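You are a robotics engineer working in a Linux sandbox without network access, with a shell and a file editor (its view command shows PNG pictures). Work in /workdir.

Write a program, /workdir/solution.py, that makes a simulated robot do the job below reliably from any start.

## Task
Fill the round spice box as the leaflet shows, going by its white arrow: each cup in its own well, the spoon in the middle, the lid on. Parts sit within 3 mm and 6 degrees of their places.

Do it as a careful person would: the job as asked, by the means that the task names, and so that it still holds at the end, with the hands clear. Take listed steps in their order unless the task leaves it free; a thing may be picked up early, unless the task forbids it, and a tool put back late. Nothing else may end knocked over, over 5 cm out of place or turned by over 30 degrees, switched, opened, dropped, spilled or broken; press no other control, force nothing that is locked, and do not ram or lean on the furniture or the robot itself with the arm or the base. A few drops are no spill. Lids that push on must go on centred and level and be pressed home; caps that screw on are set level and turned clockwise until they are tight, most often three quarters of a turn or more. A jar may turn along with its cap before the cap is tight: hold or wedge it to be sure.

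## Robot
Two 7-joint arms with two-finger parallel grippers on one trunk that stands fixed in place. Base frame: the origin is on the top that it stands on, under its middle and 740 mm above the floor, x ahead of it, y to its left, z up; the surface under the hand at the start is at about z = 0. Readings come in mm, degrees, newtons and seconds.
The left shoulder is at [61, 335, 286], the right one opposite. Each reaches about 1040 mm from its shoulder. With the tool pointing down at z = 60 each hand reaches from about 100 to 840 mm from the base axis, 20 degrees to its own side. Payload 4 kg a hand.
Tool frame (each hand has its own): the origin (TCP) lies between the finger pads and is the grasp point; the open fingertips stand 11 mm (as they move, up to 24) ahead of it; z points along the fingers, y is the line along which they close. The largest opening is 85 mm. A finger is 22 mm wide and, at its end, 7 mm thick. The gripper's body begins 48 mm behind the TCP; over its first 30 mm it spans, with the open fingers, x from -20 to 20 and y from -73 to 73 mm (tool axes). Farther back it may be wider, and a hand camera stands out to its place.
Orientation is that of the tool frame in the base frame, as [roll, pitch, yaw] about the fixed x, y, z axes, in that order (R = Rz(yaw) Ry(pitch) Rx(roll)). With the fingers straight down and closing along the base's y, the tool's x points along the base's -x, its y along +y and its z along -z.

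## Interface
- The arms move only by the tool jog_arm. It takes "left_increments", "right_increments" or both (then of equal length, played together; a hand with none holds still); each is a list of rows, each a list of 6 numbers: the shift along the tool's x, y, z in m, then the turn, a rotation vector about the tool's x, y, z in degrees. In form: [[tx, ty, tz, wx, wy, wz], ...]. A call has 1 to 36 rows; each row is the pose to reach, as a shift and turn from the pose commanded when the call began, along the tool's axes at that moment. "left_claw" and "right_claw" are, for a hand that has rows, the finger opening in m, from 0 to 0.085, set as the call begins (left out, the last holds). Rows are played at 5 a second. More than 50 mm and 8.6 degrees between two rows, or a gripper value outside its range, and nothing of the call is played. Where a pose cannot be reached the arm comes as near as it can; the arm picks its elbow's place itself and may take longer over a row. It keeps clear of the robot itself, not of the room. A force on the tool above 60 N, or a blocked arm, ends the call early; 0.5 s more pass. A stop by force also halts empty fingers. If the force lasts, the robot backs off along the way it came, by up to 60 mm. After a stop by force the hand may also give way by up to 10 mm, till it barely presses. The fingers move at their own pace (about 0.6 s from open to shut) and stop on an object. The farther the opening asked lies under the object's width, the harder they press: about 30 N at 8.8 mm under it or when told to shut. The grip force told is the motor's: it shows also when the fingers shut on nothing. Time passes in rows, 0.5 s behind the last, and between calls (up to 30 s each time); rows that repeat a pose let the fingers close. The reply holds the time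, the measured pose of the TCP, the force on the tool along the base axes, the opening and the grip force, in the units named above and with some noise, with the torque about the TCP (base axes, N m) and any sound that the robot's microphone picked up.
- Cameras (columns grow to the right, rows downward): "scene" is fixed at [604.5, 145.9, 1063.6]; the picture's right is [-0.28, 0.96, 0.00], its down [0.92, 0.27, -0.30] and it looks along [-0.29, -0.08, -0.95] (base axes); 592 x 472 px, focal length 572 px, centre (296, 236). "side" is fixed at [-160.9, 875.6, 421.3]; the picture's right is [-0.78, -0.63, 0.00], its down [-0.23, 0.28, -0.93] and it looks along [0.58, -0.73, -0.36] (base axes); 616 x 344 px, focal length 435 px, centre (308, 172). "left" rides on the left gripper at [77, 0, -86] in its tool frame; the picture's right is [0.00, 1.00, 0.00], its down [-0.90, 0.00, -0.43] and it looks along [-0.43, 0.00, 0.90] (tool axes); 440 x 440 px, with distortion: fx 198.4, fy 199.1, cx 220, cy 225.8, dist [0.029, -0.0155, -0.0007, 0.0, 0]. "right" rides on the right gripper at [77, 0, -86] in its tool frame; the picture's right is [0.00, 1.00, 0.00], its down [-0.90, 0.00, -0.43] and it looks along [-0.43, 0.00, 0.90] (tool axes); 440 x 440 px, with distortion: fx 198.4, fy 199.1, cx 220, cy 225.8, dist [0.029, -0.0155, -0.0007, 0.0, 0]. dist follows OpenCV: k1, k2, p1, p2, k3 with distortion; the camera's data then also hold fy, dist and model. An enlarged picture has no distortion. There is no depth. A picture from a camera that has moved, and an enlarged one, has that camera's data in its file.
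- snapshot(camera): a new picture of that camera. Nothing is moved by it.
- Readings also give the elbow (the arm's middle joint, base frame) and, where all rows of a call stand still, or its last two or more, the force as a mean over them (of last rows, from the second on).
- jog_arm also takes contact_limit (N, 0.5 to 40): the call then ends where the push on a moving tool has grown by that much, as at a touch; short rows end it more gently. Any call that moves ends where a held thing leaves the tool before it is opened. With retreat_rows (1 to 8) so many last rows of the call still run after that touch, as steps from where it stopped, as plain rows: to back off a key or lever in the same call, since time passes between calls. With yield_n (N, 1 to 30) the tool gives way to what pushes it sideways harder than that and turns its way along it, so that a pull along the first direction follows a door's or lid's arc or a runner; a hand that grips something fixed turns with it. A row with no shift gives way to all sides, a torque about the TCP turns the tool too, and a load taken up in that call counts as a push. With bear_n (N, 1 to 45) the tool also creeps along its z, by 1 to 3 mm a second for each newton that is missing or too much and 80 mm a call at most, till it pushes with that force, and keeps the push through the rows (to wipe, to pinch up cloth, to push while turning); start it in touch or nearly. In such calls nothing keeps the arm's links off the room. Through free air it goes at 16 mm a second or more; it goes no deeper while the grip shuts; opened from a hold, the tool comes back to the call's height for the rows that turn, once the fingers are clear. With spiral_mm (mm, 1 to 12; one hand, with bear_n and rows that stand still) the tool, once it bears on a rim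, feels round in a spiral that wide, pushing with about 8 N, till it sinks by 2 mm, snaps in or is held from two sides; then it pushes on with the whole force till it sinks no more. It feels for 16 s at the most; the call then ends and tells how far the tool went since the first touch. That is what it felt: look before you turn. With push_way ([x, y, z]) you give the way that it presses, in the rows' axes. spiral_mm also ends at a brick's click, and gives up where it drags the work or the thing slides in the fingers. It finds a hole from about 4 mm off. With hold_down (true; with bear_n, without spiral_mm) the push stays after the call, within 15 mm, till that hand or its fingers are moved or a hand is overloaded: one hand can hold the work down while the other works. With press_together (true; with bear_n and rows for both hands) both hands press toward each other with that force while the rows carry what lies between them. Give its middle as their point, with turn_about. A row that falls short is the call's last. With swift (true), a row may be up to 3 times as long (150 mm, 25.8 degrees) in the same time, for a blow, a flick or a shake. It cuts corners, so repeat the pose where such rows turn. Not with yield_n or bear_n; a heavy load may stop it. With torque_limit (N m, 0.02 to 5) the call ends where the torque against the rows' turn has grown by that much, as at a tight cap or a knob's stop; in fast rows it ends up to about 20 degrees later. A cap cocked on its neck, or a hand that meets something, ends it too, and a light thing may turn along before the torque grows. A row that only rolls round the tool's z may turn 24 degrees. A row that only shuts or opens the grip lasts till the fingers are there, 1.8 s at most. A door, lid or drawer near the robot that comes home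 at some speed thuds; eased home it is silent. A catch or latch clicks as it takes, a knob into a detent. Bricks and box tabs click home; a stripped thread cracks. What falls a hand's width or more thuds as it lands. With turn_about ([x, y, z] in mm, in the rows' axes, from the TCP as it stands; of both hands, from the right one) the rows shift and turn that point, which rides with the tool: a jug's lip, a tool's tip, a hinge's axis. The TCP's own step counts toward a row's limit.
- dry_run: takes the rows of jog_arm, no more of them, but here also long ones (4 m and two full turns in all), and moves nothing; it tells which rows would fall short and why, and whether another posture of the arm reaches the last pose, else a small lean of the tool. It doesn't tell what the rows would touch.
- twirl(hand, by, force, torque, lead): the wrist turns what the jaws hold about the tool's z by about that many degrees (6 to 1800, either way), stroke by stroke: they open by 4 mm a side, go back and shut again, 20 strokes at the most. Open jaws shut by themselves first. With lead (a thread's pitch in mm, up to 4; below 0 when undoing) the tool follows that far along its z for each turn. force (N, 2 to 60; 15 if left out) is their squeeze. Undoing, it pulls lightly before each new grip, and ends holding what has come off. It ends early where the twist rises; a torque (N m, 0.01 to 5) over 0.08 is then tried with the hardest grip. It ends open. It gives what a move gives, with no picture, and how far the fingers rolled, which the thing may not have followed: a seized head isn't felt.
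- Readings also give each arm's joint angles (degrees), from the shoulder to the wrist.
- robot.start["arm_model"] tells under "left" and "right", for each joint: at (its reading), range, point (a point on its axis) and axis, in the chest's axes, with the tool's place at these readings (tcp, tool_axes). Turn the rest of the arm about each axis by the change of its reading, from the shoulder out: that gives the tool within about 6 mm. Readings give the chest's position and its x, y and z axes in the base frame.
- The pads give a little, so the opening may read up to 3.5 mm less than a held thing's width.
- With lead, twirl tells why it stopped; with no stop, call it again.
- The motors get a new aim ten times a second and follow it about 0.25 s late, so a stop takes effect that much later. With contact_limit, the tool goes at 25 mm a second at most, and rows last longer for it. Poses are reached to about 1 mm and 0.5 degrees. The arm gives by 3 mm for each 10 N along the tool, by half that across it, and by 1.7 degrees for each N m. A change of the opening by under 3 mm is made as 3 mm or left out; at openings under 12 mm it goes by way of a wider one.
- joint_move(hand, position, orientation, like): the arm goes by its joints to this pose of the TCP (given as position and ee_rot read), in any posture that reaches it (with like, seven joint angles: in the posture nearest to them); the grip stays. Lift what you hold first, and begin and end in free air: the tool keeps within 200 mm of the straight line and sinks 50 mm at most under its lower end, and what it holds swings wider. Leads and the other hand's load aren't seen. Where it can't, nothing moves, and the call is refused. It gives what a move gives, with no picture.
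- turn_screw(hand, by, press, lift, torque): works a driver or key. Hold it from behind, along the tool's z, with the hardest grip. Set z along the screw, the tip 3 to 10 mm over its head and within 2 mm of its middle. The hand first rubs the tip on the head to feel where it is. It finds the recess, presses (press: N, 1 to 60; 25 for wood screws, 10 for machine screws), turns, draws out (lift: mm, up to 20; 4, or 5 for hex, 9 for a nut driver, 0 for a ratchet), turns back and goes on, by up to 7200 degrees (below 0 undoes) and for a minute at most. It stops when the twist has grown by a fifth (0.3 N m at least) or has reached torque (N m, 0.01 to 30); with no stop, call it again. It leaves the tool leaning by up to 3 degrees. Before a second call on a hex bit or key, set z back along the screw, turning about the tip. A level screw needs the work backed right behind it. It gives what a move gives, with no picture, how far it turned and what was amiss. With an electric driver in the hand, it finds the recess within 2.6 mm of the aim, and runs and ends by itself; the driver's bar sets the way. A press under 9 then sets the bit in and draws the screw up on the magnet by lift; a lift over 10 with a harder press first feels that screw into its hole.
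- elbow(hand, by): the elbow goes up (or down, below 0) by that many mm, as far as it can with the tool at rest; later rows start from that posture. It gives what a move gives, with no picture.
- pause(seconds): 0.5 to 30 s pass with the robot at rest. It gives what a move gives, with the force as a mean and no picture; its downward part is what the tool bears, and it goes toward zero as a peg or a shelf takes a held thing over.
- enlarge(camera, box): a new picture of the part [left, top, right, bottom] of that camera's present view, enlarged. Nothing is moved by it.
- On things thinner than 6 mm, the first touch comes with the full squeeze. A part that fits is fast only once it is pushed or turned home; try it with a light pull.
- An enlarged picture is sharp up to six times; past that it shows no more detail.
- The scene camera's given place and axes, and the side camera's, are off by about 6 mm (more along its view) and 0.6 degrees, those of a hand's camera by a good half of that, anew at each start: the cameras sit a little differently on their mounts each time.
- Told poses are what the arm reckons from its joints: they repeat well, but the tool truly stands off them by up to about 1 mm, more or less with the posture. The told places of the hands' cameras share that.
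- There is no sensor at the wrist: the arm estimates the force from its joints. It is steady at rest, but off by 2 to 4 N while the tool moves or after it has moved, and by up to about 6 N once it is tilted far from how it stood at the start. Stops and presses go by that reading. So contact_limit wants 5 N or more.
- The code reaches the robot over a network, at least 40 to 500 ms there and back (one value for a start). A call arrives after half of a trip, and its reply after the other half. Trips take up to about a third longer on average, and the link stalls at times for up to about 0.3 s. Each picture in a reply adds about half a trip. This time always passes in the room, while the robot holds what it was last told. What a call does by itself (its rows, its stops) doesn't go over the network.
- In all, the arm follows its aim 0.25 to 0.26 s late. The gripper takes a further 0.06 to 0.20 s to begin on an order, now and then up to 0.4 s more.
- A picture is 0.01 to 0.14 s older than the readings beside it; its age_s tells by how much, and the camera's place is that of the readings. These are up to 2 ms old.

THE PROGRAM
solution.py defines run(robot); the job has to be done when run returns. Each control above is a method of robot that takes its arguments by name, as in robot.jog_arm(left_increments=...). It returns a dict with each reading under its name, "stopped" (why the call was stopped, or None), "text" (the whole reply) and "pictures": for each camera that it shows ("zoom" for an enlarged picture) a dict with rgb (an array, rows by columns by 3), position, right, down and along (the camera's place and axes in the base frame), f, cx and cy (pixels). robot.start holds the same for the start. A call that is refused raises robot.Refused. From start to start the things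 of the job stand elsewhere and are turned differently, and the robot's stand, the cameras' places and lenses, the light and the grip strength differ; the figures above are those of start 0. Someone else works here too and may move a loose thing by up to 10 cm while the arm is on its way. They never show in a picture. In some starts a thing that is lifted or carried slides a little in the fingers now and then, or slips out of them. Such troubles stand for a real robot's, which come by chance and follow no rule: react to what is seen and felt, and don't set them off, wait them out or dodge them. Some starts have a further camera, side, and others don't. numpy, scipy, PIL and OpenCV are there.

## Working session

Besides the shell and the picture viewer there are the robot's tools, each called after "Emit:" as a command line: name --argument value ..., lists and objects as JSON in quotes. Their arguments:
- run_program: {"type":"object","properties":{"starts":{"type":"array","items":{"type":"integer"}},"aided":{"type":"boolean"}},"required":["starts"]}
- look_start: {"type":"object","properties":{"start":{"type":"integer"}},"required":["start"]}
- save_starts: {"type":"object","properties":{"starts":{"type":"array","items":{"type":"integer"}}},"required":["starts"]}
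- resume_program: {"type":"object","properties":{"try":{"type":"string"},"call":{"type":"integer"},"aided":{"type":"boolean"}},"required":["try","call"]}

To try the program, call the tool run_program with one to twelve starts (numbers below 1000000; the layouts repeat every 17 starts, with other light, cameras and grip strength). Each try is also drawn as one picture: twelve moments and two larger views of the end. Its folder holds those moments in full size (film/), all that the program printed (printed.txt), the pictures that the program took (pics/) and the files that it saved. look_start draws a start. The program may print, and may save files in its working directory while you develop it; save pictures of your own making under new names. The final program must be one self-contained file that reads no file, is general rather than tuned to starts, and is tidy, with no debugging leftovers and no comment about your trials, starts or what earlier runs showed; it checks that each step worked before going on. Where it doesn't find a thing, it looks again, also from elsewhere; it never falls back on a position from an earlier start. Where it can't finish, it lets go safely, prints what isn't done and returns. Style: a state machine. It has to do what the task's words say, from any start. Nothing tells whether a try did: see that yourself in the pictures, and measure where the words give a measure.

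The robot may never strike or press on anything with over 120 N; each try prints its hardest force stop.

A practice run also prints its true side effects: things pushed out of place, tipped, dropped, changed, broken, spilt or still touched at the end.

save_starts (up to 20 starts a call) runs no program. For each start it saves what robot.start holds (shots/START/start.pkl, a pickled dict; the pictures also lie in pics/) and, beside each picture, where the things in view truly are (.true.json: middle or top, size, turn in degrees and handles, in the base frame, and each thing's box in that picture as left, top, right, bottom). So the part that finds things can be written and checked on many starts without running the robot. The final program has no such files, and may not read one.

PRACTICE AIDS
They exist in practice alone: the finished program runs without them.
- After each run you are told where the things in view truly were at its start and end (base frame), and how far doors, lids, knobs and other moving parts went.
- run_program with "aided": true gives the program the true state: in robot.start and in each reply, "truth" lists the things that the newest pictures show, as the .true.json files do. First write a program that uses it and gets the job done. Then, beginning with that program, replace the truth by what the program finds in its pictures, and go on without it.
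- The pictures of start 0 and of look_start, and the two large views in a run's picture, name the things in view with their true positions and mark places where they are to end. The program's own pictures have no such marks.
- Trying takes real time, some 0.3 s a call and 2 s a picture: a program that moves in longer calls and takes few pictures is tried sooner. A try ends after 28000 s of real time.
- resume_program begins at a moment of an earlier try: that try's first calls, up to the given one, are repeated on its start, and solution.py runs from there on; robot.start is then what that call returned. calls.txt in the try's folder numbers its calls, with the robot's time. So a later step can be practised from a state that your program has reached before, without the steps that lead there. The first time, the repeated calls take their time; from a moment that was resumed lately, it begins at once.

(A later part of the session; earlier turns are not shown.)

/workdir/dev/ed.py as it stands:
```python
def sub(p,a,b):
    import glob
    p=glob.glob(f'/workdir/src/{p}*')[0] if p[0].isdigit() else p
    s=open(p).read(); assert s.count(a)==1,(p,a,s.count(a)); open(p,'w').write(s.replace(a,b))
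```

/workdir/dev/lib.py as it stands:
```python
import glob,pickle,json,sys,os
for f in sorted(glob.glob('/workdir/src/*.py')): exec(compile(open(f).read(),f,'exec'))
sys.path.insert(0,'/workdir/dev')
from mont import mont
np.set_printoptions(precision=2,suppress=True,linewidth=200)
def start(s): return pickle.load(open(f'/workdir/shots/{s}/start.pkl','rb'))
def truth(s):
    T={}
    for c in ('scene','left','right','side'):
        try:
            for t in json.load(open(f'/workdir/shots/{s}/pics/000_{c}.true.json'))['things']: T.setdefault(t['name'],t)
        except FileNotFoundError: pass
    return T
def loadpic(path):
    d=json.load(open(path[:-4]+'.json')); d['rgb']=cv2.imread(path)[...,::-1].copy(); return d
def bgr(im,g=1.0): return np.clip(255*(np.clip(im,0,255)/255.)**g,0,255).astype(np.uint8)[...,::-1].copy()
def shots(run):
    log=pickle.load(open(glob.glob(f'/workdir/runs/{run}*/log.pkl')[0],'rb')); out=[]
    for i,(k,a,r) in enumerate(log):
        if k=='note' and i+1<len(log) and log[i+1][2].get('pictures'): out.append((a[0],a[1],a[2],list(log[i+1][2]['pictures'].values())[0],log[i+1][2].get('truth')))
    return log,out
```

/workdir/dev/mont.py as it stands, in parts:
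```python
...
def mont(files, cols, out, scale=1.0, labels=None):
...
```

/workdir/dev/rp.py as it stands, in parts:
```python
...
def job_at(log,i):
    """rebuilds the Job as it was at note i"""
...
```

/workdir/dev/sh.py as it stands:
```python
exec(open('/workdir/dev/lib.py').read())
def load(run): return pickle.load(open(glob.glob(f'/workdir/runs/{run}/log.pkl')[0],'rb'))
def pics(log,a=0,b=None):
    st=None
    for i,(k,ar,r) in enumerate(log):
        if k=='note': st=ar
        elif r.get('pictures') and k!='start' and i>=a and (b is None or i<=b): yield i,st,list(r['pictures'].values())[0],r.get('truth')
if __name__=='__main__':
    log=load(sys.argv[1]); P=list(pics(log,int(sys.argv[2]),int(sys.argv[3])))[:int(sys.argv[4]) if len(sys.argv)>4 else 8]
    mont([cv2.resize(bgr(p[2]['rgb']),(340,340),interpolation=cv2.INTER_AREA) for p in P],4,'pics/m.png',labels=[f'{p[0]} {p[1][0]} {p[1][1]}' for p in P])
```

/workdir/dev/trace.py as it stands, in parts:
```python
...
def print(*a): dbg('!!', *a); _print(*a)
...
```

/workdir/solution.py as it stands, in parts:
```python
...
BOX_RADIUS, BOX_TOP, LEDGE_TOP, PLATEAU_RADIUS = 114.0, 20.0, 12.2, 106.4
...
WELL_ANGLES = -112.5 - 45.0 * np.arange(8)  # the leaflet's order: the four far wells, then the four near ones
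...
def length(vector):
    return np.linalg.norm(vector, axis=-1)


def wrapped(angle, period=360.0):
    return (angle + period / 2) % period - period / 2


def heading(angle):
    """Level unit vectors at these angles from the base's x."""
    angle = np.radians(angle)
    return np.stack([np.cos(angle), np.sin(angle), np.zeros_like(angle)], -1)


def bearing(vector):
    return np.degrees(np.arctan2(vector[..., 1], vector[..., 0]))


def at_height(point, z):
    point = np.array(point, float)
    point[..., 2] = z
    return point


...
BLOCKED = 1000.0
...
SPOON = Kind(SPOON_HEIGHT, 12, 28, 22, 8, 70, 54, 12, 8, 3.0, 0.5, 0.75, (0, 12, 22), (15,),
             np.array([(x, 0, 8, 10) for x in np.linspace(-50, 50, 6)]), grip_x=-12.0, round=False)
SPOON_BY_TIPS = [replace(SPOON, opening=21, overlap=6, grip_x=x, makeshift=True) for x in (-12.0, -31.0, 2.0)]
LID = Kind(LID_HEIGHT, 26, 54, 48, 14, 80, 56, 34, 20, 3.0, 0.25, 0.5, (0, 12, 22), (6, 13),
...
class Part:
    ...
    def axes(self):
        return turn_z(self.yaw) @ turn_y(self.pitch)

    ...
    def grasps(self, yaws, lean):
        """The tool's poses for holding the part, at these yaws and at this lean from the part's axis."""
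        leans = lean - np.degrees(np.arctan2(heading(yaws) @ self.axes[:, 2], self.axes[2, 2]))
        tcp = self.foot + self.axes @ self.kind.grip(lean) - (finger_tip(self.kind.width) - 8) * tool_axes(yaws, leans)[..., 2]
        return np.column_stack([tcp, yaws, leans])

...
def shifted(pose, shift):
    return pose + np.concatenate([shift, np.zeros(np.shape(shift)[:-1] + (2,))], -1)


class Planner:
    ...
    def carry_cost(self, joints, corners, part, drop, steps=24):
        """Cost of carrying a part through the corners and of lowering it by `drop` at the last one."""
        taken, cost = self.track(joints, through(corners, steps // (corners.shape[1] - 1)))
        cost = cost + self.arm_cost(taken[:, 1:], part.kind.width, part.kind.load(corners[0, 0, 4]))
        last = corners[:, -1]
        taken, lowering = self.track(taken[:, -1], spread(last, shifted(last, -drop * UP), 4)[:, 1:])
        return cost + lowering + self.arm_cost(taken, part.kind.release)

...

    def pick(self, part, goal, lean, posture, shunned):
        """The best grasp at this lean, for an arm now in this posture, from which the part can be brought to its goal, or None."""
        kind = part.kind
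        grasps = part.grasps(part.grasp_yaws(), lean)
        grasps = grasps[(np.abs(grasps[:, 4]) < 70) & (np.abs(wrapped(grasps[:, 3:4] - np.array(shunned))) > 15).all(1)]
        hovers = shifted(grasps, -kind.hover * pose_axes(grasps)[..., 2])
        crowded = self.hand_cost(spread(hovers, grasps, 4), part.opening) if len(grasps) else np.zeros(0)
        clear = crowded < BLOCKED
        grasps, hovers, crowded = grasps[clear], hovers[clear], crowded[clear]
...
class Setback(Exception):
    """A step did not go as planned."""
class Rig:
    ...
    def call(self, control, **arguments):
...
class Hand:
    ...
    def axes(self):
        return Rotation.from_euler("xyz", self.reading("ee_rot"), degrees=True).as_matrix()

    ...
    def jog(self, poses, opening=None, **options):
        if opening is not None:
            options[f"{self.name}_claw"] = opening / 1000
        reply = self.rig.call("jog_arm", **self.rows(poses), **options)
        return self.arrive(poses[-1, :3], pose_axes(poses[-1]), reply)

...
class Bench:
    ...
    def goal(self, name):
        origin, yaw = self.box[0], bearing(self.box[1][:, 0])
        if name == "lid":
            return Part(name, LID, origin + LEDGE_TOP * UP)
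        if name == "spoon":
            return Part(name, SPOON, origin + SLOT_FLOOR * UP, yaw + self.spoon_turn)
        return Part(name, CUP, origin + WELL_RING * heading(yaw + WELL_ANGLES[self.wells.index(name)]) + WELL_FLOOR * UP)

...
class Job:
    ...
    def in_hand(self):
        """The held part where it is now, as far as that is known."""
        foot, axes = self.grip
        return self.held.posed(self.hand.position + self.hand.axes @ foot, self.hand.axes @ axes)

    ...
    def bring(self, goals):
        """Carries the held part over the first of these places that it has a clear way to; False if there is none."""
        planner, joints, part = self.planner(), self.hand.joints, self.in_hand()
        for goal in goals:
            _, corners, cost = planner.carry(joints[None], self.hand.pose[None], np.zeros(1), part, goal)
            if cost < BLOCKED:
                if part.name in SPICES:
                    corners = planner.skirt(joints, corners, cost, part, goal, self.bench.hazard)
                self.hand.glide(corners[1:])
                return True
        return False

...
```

Emit:
run_program --starts '[344,345,346,347,348,349]' --aided true

```text
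start 344: the program ran to its end; ended at 1499 s after 709 calls; force stops 0; side effects: none; picture: runs/028_start344/film.png
truly, at the start (base frame, mm): spice box middle [371.0, -49.0, 10.0], turned -95.0 degrees; turmeric cup middle [138.0, 134.0, 16.0], turned -60.0 degrees; clove cup middle [470.0, 304.0, 20.0], turned -90.0 degrees; rose petal cup middle [164.0, 254.0, 16.0], turned -98.0 degrees; cardamom cup middle [405.0, 304.0, 20.0], turned -94.0 degrees; chilli cup middle [470.0, 222.0, 20.0], turned -90.0 degrees; rock sugar cup middle [312.0, 195.0, 20.0], turned -104.0 degrees; cinnamon cup middle [388.0, 140.0, 20.0], turned -90.0 degrees; dried peel cup middle [470.0, 140.0, 20.0], turned -90.0 degrees; spice spoon middle [388.0, 222.0, 18.0], turned -90.0 degrees; clear lid middle [371.0, -311.0, 31.0], turned -95.0 degrees; spice box leaflet middle [620.0, -48.0, 133.0], turned -90.0 degrees; cup tray middle [388.0, 222.0, 7.0], turned -90.0 degrees; napkin middle [315.0, 443.0, 20.0], its own corners [[324.0, 457.0, 1.0], [218.0, 387.0, 3.0], [215.0, 483.0, 8.0], [319.0, 418.0, 54.0]], 19% lying open
truly, at the end (base frame, mm): spice box middle [372.0, -49.0, 10.0], turned -95.0 degrees; turmeric cup middle [396.0, -123.0, 24.0], turned 46.0 degrees; clove cup middle [441.0, -85.0, 24.0], turned -98.0 degrees; rose petal cup middle [446.0, -25.0, 24.0], turned -82.0 degrees; cardamom cup middle [407.0, 20.0, 24.0], turned -126.0 degrees; chilli cup middle [347.0, 25.0, 24.0], turned -88.0 degrees; rock sugar cup middle [303.0, -13.0, 24.0], turned -147.0 degrees; cinnamon cup middle [298.0, -72.0, 24.0], turned -92.0 degrees; dried peel cup middle [336.0, -119.0, 24.0], turned -130.0 degrees; spice spoon middle [377.0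, 29.0, 27.0], turned -94.0 degrees; clear lid middle [371.0, -311.0, 31.0], turned -95.0 degrees; napkin middle [315.0, 443.0, 20.0], its own corners [[324.0, 457.0, 1.0], [218.0, 387.0, 3.0], [215.0, 483.0, 8.0], [319.0, 418.0, 54.0]], 19% lying open; cup tray middle [388.0, 222.0, 7.0], turned -90.0 degrees
spoon: DROP1 from ] tilt 1 to [373, 64, 25] tilt 35
spoon: DROP2 from ] tilt 0 to [377, 29, 27] tilt 0
spoon: the right hand has no way to grasp it
spoon: the left hand has no way to grasp it
spoon: the right hand has no way to grasp it
spoon: the left hand has no way to grasp it
spoon: it is not where it was seen
spoon: the right hand has no way to grasp it
spoon: the left hand has no way to grasp it
spoon: it is not where it was seen
end spoon [377, 29, 27] tilt 0
Not done: spoon, lid

start 345: the program ran to its end; ended at 841 s after 430 calls; force stops 0; side effects: none; picture: runs/028_start345/film.png
truly, at the start (base frame, mm): spice box middle [377.0, -48.0, 10.0], turned -88.0 degrees; turmeric cup middle [170.0, 120.0, 16.0], turned -54.0 degrees; clove cup middle [470.0, 304.0, 20.0], turned -90.0 degrees; rose petal cup middle [177.0, 315.0, 16.0], turned 73.0 degrees; cardamom cup middle [388.0, 304.0, 20.0], turned -90.0 degrees; chilli cup middle [439.0, 230.0, 20.0], turned -90.0 degrees; rock sugar cup middle [306.0, 222.0, 20.0], turned -90.0 degrees; cinnamon cup middle [400.0, 132.0, 20.0], turned 148.0 degrees; dried peel cup middle [470.0, 140.0, 20.0], turned -90.0 degrees; spice spoon middle [388.0, 222.0, 18.0], turned -90.0 degrees; clear lid middle [359.0, -317.0, 31.0], turned -87.0 degrees; spice box leaflet middle [620.0, -48.0, 133.0], turned -90.0 degrees; cup tray middle [388.0, 222.0, 7.0], turned -90.0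 degrees; napkin middle [315.0, 443.0, 20.0], its own corners [[324.0, 457.0, 1.0], [218.0, 387.0, 3.0], [215.0, 483.0, 8.0], [319.0, 418.0, 54.0]], 19% lying open
truly, at the end (base frame, mm): spice box middle [377.0, -48.0, 10.0], turned -87.0 degrees; turmeric cup middle [410.0, -119.0, 24.0], turned 31.0 degrees; clove cup middle [451.0, -75.0, 24.0], turned -105.0 degrees; rose petal cup middle [448.0, -16.0, 24.0], turned -157.0 degrees; cardamom cup middle [404.0, 25.0, 24.0], turned -126.0 degrees; chilli cup middle [344.0, 22.0, 24.0], turned -75.0 degrees; rock sugar cup middle [303.0, -21.0, 24.0], turned -132.0 degrees; cinnamon cup middle [306.0, -81.0, 24.0], turned 138.0 degrees; dried peel cup middle [351.0, -122.0, 24.0], turned -120.0 degrees; spice spoon middle [377.0, -49.0, 22.0], turned -88.0 degrees; clear lid middle [376.0, -48.0, 43.0], turned -45.0 degrees; napkin middle [315.0, 443.0, 20.0], its own corners [[324.0, 457.0, 1.0], [218.0, 387.0, 3.0], [215.0, 483.0, 8.0], [319.0, 418.0, 54.0]], 19% lying open; cup tray middle [388.0, 222.0, 7.0], turned -90.0 degrees
spoon: DROP1 from ] tilt 0 to [378, -23, 27] tilt 90
spoon: it is not where it was seen
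spoon: DROP2 from  tilt 91 to [375, 64, 25] tilt 144
spoon: the left hand has no way to grasp it
spoon: it is not where it was seen
spoon: the right hand has no way to grasp it
spoon: DROP3 from tilt 180 to [375, 6, 35] tilt 160
end spoon [377, -49, 22] tilt 180
The box is filled and its lid is on.

start 346: the program ran to its end; ended at 786 s after 404 calls; force stops 0; side effects: none; picture: runs/028_start346/film.png
truly, at the start (base frame, mm): spice box middle [374.0, -144.0, 10.0], turned -49.0 degrees; turmeric cup middle [-16.0, -101.0, 16.0], turned 115.0 degrees; clove cup middle [188.0, 194.0, 20.0], turned -45.0 degrees; rose petal cup middle [-106.0, 14.0, 16.0], turned -35.0 degrees; cardamom cup middle [130.0, 136.0, 20.0], turned -45.0 degrees; chilli cup middle [247.0, 148.0, 20.0], turned -28.0 degrees; rock sugar cup middle [130.0, 20.0, 20.0], turned -45.0 degrees; cinnamon cup middle [246.0, 20.0, 20.0], turned -45.0 degrees; dried peel cup middle [304.0, 78.0, 20.0], turned -45.0 degrees; spice spoon middle [188.0, 78.0, 18.0], turned -45.0 degrees; clear lid middle [570.0, -304.0, 31.0], turned -45.0 degrees; spice box leaflet middle [543.0, 51.0, 133.0], turned -45.0 degrees; cup tray middle [188.0, 78.0, 7.0], turned -45.0 degrees
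truly, at the end (base frame, mm): spice box middle [374.0, -144.0, 10.0], turned -49.0 degrees; turmeric cup middle [444.0, -178.0, 24.0], turned 13.0 degrees; clove cup middle [448.0, -120.0, 24.0], turned -29.0 degrees; rose petal cup middle [409.0, -75.0, 24.0], turned -25.0 degrees; cardamom cup middle [350.0, -71.0, 24.0], turned -8.0 degrees; chilli cup middle [304.0, -109.0, 24.0], turned 32.0 degrees; rock sugar cup middle [299.0, -169.0, 24.0], turned -119.0 degrees; cinnamon cup middle [339.0, -213.0, 24.0], turned -49.0 degrees; dried peel cup middle [398.0, -218.0, 24.0], turned -88.0 degrees; spice spoon middle [374.0, -144.0, 22.0], turned -50.0 degrees; clear lid middle [373.0, -144.0, 43.0], turned -8.0 degrees
rose petal: the right arm has no clear way
chilli: stopped in row 4 (left hand): the held thing left the tool; the commanded pose is now the measured one
spoon: DROP1 from ] tilt 2 to [259, -11, 19] tilt 14
spoon: DROP2 from ] tilt 1 to [288, -41, 24] tilt 6
spoon: DROP3 from ] tilt 2 to [285, -29, 23] tilt 6
lid: stopped in row 9 (right hand): the held thing left the tool; the commanded pose is now the measured one
end spoon [374, -144, 22] tilt 0
The box is filled and its lid is on.

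start 347: the program ran to its end; ended at 1539 s after 674 calls; force stops 0; side effects: none; picture: runs/028_start347/film.png
truly, at the start (base frame, mm): spice box middle [374.0, -53.0, 10.0], turned -97.0 degrees; turmeric cup middle [306.0, 140.0, 20.0], turned -90.0 degrees; clove cup middle [470.0, 304.0, 20.0], turned -90.0 degrees; rose petal cup middle [177.0, 357.0, 16.0], turned -173.0 degrees; cardamom cup middle [388.0, 304.0, 20.0], turned -90.0 degrees; chilli cup middle [470.0, 222.0, 20.0], turned -90.0 degrees; rock sugar cup middle [298.0, 270.0, 20.0], turned -150.0 degrees; cinnamon cup middle [404.0, 125.0, 20.0], turned -11.0 degrees; dried peel cup middle [470.0, 140.0, 20.0], turned -90.0 degrees; spice spoon middle [388.0, 222.0, 18.0], turned -90.0 degrees; clear lid middle [386.0, -316.0, 31.0], turned -88.0 degrees; spice box leaflet middle [632.0, -29.0, 133.0], turned -90.0 degrees; napkin middle [315.0, 443.0, 20.0], its own corners [[324.0, 457.0, 1.0], [218.0, 387.0, 3.0], [215.0, 483.0, 8.0], [319.0, 418.0, 54.0]], 19% lying open; cup tray middle [388.0, 222.0, 7.0], turned -90.0 degrees; letter h tile middle [598.0, 469.0, -159.0], turned -90.0 degrees; letter tray middle [598.0, 417.0, -168.0], turned -90.0 degrees
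truly, at the end (base frame, mm): spice box middle [374.0, -54.0, 10.0], turned -97.0 degrees; turmeric cup middle [395.0, -128.0, 24.0], turned -112.0 degrees; clove cup middle [441.0, -91.0, 24.0], turned -116.0 degrees; rose petal cup middle [449.0, -32.0, 24.0], turned -57.0 degrees; cardamom cup middle [411.0, 15.0, 24.0], turned -125.0 degrees; chilli cup middle [352.0, 22.0, 24.0], turned -127.0 degrees; rock sugar cup middle [305.0, -16.0, 24.0], turned 152.0 degrees; cinnamon cup middle [298.0, -75.0, 24.0], turned -11.0 degrees; dried peel cup middle [336.0, -122.0, 24.0], turned -130.0 degrees; spice spoon middle [379.0, 2.0, 38.0], turned -99.0 degrees; clear lid middle [386.0, -316.0, 31.0], turned -88.0 degrees; napkin middle [315.0, 443.0, 20.0], its own corners [[324.0, 457.0, 1.0], [218.0, 387.0, 3.0], [215.0, 483.0, 8.0], [319.0, 418.0, 54.0]], 19% lying open; cup tray middle [388.0, 222.0, 7.0], turned -90.0 degrees
spoon: DROP1 from ] tilt 0 to [374, 20, 47] tilt 0
spoon: DROP2 from ] tilt 0 to [379, 2, 38] tilt 52
spoon: it is not where it was seen
spoon: it is not where it was seen
spoon: the right hand has no way to grasp it
spoon: the left hand has no way to grasp it
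spoon: the right hand has no way to grasp it
spoon: the left hand has no way to grasp it
spoon: the right hand has no way to grasp it
spoon: the left hand has no way to grasp it
end spoon [379, 2, 38] tilt 52
Not done: spoon, lid

start 348: the program ran to its end; ended at 1296 s after 692 calls; force stops 0; side effects: none; picture: runs/028_start348/film.png
truly, at the start (base frame, mm): spice box middle [357.0, -75.0, 10.0], turned -90.0 degrees; turmeric cup middle [153.0, 259.0, 16.0], turned -34.0 degrees; clove cup middle [465.0, 316.0, 20.0], turned -91.0 degrees; rose petal cup middle [301.0, 318.0, 20.0], turned -91.0 degrees; cardamom cup middle [383.0, 317.0, 20.0], turned -91.0 degrees; chilli cup middle [464.0, 234.0, 20.0], turned -91.0 degrees; rock sugar cup middle [300.0, 236.0, 20.0], turned -91.0 degrees; cinnamon cup middle [381.0, 139.0, 20.0], turned -144.0 degrees; dried peel cup middle [463.0, 152.0, 20.0], turned -91.0 degrees; spice spoon middle [382.0, 235.0, 18.0], turned -91.0 degrees; clear lid middle [388.0, -318.0, 31.0], turned -90.0 degrees; spice box leaflet middle [631.0, -33.0, 133.0], turned -91.0 degrees; napkin middle [315.0, 443.0, 20.0], its own corners [[324.0, 457.0, 1.0], [218.0, 387.0, 3.0], [215.0, 483.0, 8.0], [319.0, 418.0, 54.0]], 19% lying open; cup tray middle [382.0, 235.0, 7.0], turned -91.0 degrees
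truly, at the end (base frame, mm): spice box middle [357.0, -75.0, 10.0], turned -90.0 degrees; turmeric cup middle [386.0, -147.0, 24.0], turned 54.0 degrees; clove cup middle [429.0, -105.0, 24.0], turned -99.0 degrees; rose petal cup middle [428.0, -45.0, 24.0], turned 94.0 degrees; cardamom cup middle [386.0, -3.0, 24.0], turned -127.0 degrees; chilli cup middle [326.0, -4.0, 24.0], turned -147.0 degrees; rock sugar cup middle [285.0, -45.0, 24.0], turned -9.0 degrees; cinnamon cup middle [285.0, -105.0, 24.0], turned 143.0 degrees; dried peel cup middle [326.0, -147.0, 24.0], turned -140.0 degrees; spice spoon middle [360.0, 25.0, 31.0], turned -103.0 degrees; clear lid middle [388.0, -318.0, 31.0], turned -90.0 degrees; napkin middle [315.0, 443.0, 20.0], its own corners [[324.0, 457.0, 1.0], [218.0, 387.0, 3.0], [215.0, 483.0, 8.0], [319.0, 418.0, 54.0]], 19% lying open; cup tray middle [382.0, 235.0, 7.0], turned -91.0 degrees
spoon: DROP1 from ] tilt 0 to [350, 77, 7] tilt 0
spoon: DROP2 from ] tilt 0 to [360, 25, 31] tilt 52
spoon: the right hand has no way to grasp it
spoon: the left hand has no way to grasp it
spoon: it is not where it was seen
spoon: the right hand has no way to grasp it
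spoon: the left hand has no way to grasp it
spoon: it is not where it was seen
spoon: it is not where it was seen
spoon: it is not where it was seen
end spoon [360, 25, 31] tilt 52
Not done: spoon, lid

start 349: the program ran to its end; ended at 1408 s after 684 calls; force stops 0; side effects: none; picture: runs/028_start349/film.png
truly, at the start (base frame, mm): spice box middle [303.0, -107.0, 10.0], turned -86.0 degrees; turmeric cup middle [36.0, 199.0, 16.0], turned 86.0 degrees; clove cup middle [416.0, 248.0, 20.0], turned -91.0 degrees; rose petal cup middle [175.0, 254.0, 16.0], turned -133.0 degrees; cardamom cup middle [352.0, 246.0, 20.0], turned 3.0 degrees; chilli cup middle [414.0, 166.0, 20.0], turned -91.0 degrees; rock sugar cup middle [274.0, 160.0, 20.0], turned 146.0 degrees; cinnamon cup middle [331.0, 85.0, 20.0], turned -91.0 degrees; dried peel cup middle [421.0, 67.0, 20.0], turned -162.0 degrees; spice spoon middle [332.0, 167.0, 18.0], turned -91.0 degrees; clear lid middle [338.0, -368.0, 31.0], turned -90.0 degrees; spice box leaflet middle [575.0, -84.0, 133.0], turned -90.0 degrees; cup tray middle [332.0, 167.0, 7.0], turned -91.0 degrees; napkin middle [265.0, 393.0, 20.0], its own corners [[274.0, 407.0, 1.0], [168.0, 337.0, 3.0], [165.0, 433.0, 8.0], [269.0, 368.0, 54.0]], 19% lying open
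truly, at the end (base frame, mm): spice box middle [303.0, -107.0, 10.0], turned -86.0 degrees; turmeric cup middle [337.0, -178.0, 24.0], turned -148.0 degrees; clove cup middle [377.0, -132.0, 24.0], turned -87.0 degrees; rose petal cup middle [373.0, -73.0, 24.0], turned -117.0 degrees; cardamom cup middle [328.0, -34.0, 24.0], turned -27.0 degrees; chilli cup middle [268.0, -38.0, 24.0], turned -167.0 degrees; rock sugar cup middle [229.0, -82.0, 24.0], turned -172.0 degrees; cinnamon cup middle [233.0, -143.0, 24.0], turned 123.0 degrees; dried peel cup middle [277.0, -182.0, 24.0], turned -132.0 degrees; spice spoon middle [300.0, -43.0, 41.0], turned -88.0 degrees; clear lid middle [338.0, -368.0, 31.0], turned -90.0 degrees; napkin middle [265.0, 393.0, 20.0], its own corners [[274.0, 407.0, 1.0], [168.0, 337.0, 3.0], [165.0, 433.0, 8.0], [269.0, 368.0, 54.0]], 19% lying open; cup tray middle [332.0, 167.0, 7.0], turned -91.0 degrees
spoon: DROP1 from ] tilt 0 to [300, -43, 41] tilt 46
spoon: it is not where it was seen
spoon: it is not where it was seen
spoon: it is not where it was seen
spoon: the right hand has no way to grasp it
spoon: the left hand has no way to grasp it
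spoon: it is not where it was seen
spoon: the right hand has no way to grasp it
spoon: the left hand has no way to grasp it
spoon: it is not where it was seen
spoon: it is not where it was seen
spoon: the right hand has no way to grasp it
spoon: the left hand has no way to grasp it
spoon: it is not where it was seen
spoon: it is not where it was seen
end spoon [300, -43, 41] tilt 46
Not done: spoon, lid
```

```bash
cd /workdir; export OMP_NUM_THREADS=1; cat > /tmp/t.py <<'E'
exec(open('/workdir/dev/sh.py').read().split("if __name__")[0])
ims=[];lab=[]
for run in ('028_start344','028_start347','028_start348','028_start349'):
    log=load(run); P=[p for p in pics(log) if p[1][0]=='scan' and p[1][1]=='spoon']
    out=open(f'runs/{run}/out.txt').read().splitlines()
    k=max(i for i,l in enumerate(out) if 'DROP' in l); n=int(out[k+1].split()[0])
    P=[p for p in P if p[0]>n][1:6:4]
    for p in P: ims.append(cv2.resize(bgr(p[2]['rgb']),(340,340),interpolation=cv2.INTER_AREA)); lab.append(run)
mont(ims,4,'pics/m.png',labels=lab)
E
python3 /tmp/t.py; grep -h "scan middle" runs/028_start34[789]/out.txt | cut -c1-100 | head -40
```

```text
292 t=445 cpu=0.1 spoon scan middle [373.1  21.3  44.8] yaw 84 pitch 0
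309 t=510 cpu=5.4 spoon scan middle [373.8  20.   46.8] yaw 84 pitch 0
351 t=583 cpu=5.3 spoon scan middle [378.9  -1.5  44.6] yaw 86 pitch 0
407 t=703 cpu=4.0 spoon scan middle [389.8  75.6   8.5] yaw 84 pitch 0
441 t=780 cpu=5.1 spoon scan middle [410.4   5.6  17.2] yaw 45 pitch 0
494 t=874 cpu=5.1 spoon scan middle [384.  -15.9   8.6] yaw 75 pitch 0
289 t=368 cpu=0.1 spoon scan middle [351.7  75.1   8.6] yaw 165 pitch 0
306 t=423 cpu=5.2 spoon scan middle [350.   74.1   8.8] yaw 165 pitch 0
349 t=481 cpu=5.0 spoon scan middle [362.3  19.9  17.3] yaw 81 pitch 0
377 t=522 cpu=4.8 spoon scan middle [349.4  38.4  44.5] yaw 90 pitch 0
509 t=740 cpu=4.4 spoon scan middle [372.8  55.6  44.5] yaw 70 pitch 0
614 t=906 cpu=3.1 spoon scan middle [348.1  81.2  44.4] yaw 91 pitch 0
673 t=1007 cpu=5.0 spoon scan middle [380.6  84.4  44.6] yaw 72 pitch 0
306 t=454 cpu=5.8 spoon scan middle [292.3  12.1   8.9] yaw 90 pitch 0
364 t=547 cpu=4.0 spoon scan middle [264.7  38.4   8.3] yaw 105 pitch 0
395 t=600 cpu=5.2 spoon scan middle [301.2 -43.   40.5] yaw 93 pitch -25
426 t=656 cpu=6.0 spoon scan middle [297.2 -28.9  17.6] yaw 90 pitch 0
476 t=741 cpu=5.2 spoon scan middle [293.2  48.6   8.7] yaw 89 pitch 0
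508 t=789 cpu=4.7 spoon scan middle [323.5 -42.3  26.6] yaw 53 pitch 0
560 t=882 cpu=5.1 spoon scan middle [301.2 -43.2  39.7] yaw 93 pitch -25
641 t=1027 cpu=9.3 spoon scan middle [269.1   5.2  17.7] yaw 111 pitch 0
672 t=1084 cpu=8.3 spoon scan middle [351.6 -43.1   8.6] yaw 55 pitch 0
722 t=1172 cpu=4.6 spoon scan middle [301.1 -43.3  40.1] yaw 93 pitch -26
```

View /workdir/pics/m.png

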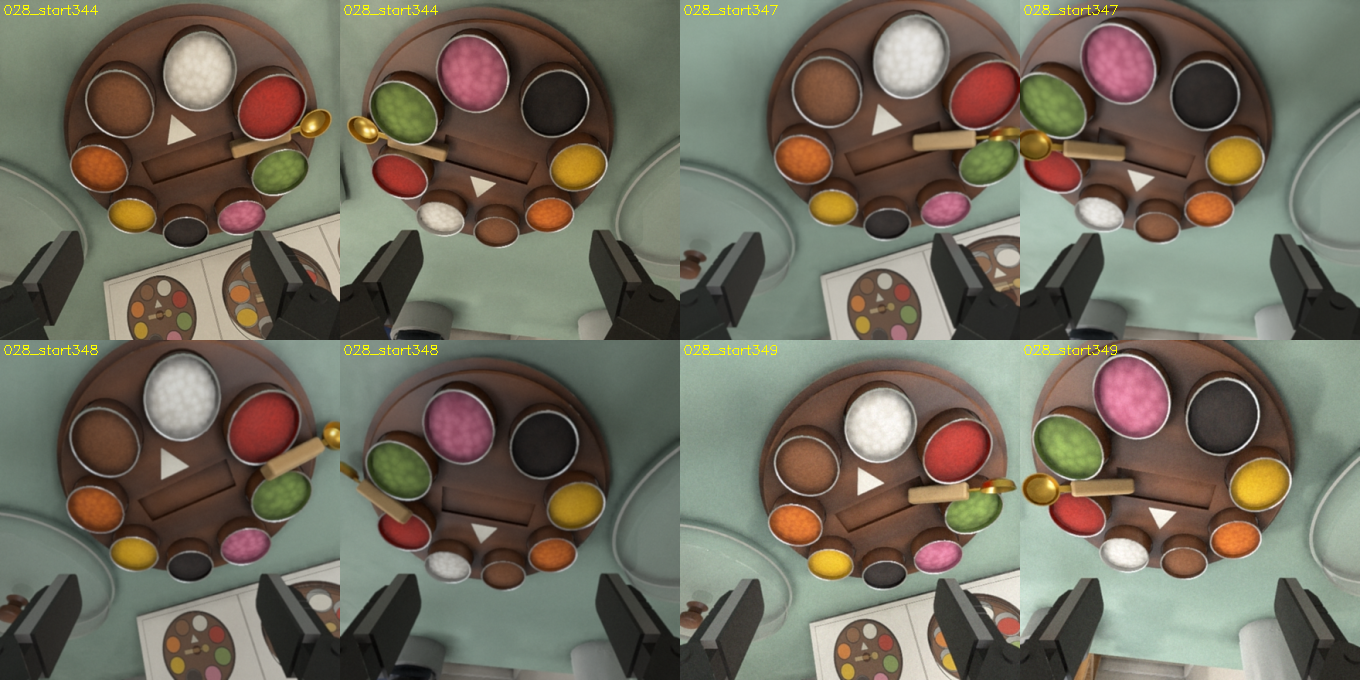

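```bash
cd /workdir; export OMP_NUM_THREADS=1; python3 - <<'E'
exec(open('dev/ed.py').read())
sub('13','for x in (-12.0, -31.0, 2.0)]','for x in (-12.0, 2.0, -31.0, -42.0)]')
sub('14','''    def pick(self, part''','''    def lengthwise(self, joints, corners, part, goal, sides):
        """A way with the same ends that brings a long part in lengthwise from one of these bearings, if there is one."""
        start, end, ways = corners[0], corners[-1], []
        for side in sides:
            swing = wrapped(2 * (side - goal.yaw)) / 2
            inner = replace(goal, foot=at_height(goal.foot, part.kind.carry_height), yaw=goal.yaw + swing).grasps(end[3:4] + swing, end[4])[0]
            ways.append([start, shifted(inner, (BOX_RADIUS + 40) * heading(side)), inner, end])
        ways = np.array(ways)
        costs = length(ways[:, 1] - start) + self.carry_cost(np.array([joints] * len(ways)), ways, part, end[2] - goal.grasps(end[3:4], end[4])[0, 2])
        return ways[costs.argmin()] if costs.min() < BLOCKED else corners

    def pick(self, part''')
sub('14','end[2] - goal.grasps(end[3:4], end[4])[0, 2])','part.kind.carry_height - goal.foot[2])')
sub('60','''        """Carries the held part over the first of these places that it has a clear way to; False if there is none."""
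        planner, joints, part = self.planner(), self.hand.joints, self.in_hand()
''','''        """Carries the held part over the first of these places that it has a clear way to; False if there is none.

        A cup is kept over bare ground where it can be. The spoon crosses the ring over a cup, as it could jam between two.
        """
        planner, joints, part, (box, axes) = self.planner(), self.hand.joints, self.in_hand(), self.bench.box
''')
sub('60','''                self.hand.glide(corners[1:])
''','''                elif part.kind is SPOON and length((goal.foot - box)[:2]) < BOX_RADIUS < length((part.foot - box)[:2]):
                    corners = planner.lengthwise(joints, corners, part, goal, bearing(axes[:, 0]) + WELL_ANGLES)
                self.hand.glide(corners[1:])
''')
E
cat > dev/inj_path.py <<'E'

def inject():
    """Lets the spoon go while it moves along its planned way from where it first lay."""
    rng = np.random.default_rng(); done = Counter(); bring = Job.bring; first = {}
    def truth(self):
        r = self.rig.call('snapshot', camera='scene'); r2 = self.rig.call('snapshot', camera=self.hand.name)
        key = {'spoon': 'spice spoon', 'lid': 'clear lid'}.get(self.wanted, self.wanted + ' cup'); box = self.bench.box[0]
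        return ' '.join(f"{[round(c) for c in t['centre']]} r {length((t['centre'] - box)[:2]):.0f} tilt {t.get('tilt')}" for t in [t for t in r.get('truth', []) + r2.get('truth', []) if t['name'] == key][-1:])
    def dropping(self, goals):
        name, hand = self.wanted, self.hand
        if done[name] >= WHICH.get(name, 0) or not self.held.placeable or sys._getframe(1).f_code.co_name != 'carry': return bring(self, goals)
        done[name] += 1
        if name in first and not bring(self, [replace(first[name], foot=at_height(first[name].foot, 50))]): return bring(self, goals)
        first.setdefault(name, self.in_hand())
        def glide(corners, stride=22.0, opening=None):
            del hand.glide
            steps = hand.steps(corners, stride); r = length(steps[:, :2] - self.bench.box[0][:2])
            k = max(np.abs(r - rng.uniform(*SPAN)).argmin() - 2, 1)
            hand.jog(np.concatenate([steps[:k], steps[[k - 1]]]))
            hand.jog(steps[k:k + 5], self.held.kind.release + 8)
            for key in [key for key in self.visits if key[0] == name]: del self.visits[key]
            raise Setback(f'DROP{done[name]} at r {r[k + 2]:.0f} to ' + truth(self))
        hand.glide = glide
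        try: return bring(self, goals)
        finally: hand.__dict__.pop('glide', None)
    Job.bring = dropping
    finish = Job.finish
    def finishing(self):
        self.wanted = 'spoon'; print('end spoon', truth(self)); return finish(self)
    Job.finish = finishing
WHICH, SPAN = {'spoon': 4}, (10, 140)
E
cat src/*.py dev/trace.py dev/inj_path.py > solution.py; python3 -c "import solution"; rm -f out.txt
cat > /tmp/t.py <<'E'
exec(open('/workdir/dev/rp.py').read())
for run in ('028_start344','028_start346','028_start349'):
    log=load(run)
    i=[i for i,(k,a,r) in enumerate(log) if k=='note' and a[0]=='carry' and a[1]=='spoon'][0]
    j=job_at(log,i); j.hand.glide=lambda c: print(j.hand.pose,'\n',np.array(c))
    t=time.time(); j.bring([j.bench.goal('spoon')]); print(j.bench.box[0],time.time()-t)
E
python3 /tmp/t.py
```

```text
[388.7 210.2  83.   89.8  -0. ] 
 [[328.32  86.    83.   107.86  -0.  ]
 [375.77 -60.51  83.   107.86  -0.  ]
 [371.12 -61.05  83.    85.36  -0.  ]]
[372.07 -49.09   0.  ] 0.7330257892608643
[195.9  70.3  83.1 -44.8   0.1] 
 [[ 330.26   -8.96   83.02  -72.02    0.1 ]
 [ 377.53 -155.52   83.02  -72.02    0.1 ]
 [ 381.61 -153.25   83.02  -49.52    0.1 ]]
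[ 373.86 -144.13    0.  ] 0.5421130657196045
[332.5 154.4  83.2 269.   -0.2] 
 [[ 348.72   25.26   83.04  251.32   -0.2 ]
 [ 298.85 -120.44   83.04  251.32   -0.2 ]
 [ 303.52 -121.07   83.04  273.82   -0.2 ]]
[ 302.76 -109.03    0.  ] 0.6947281360626221
```

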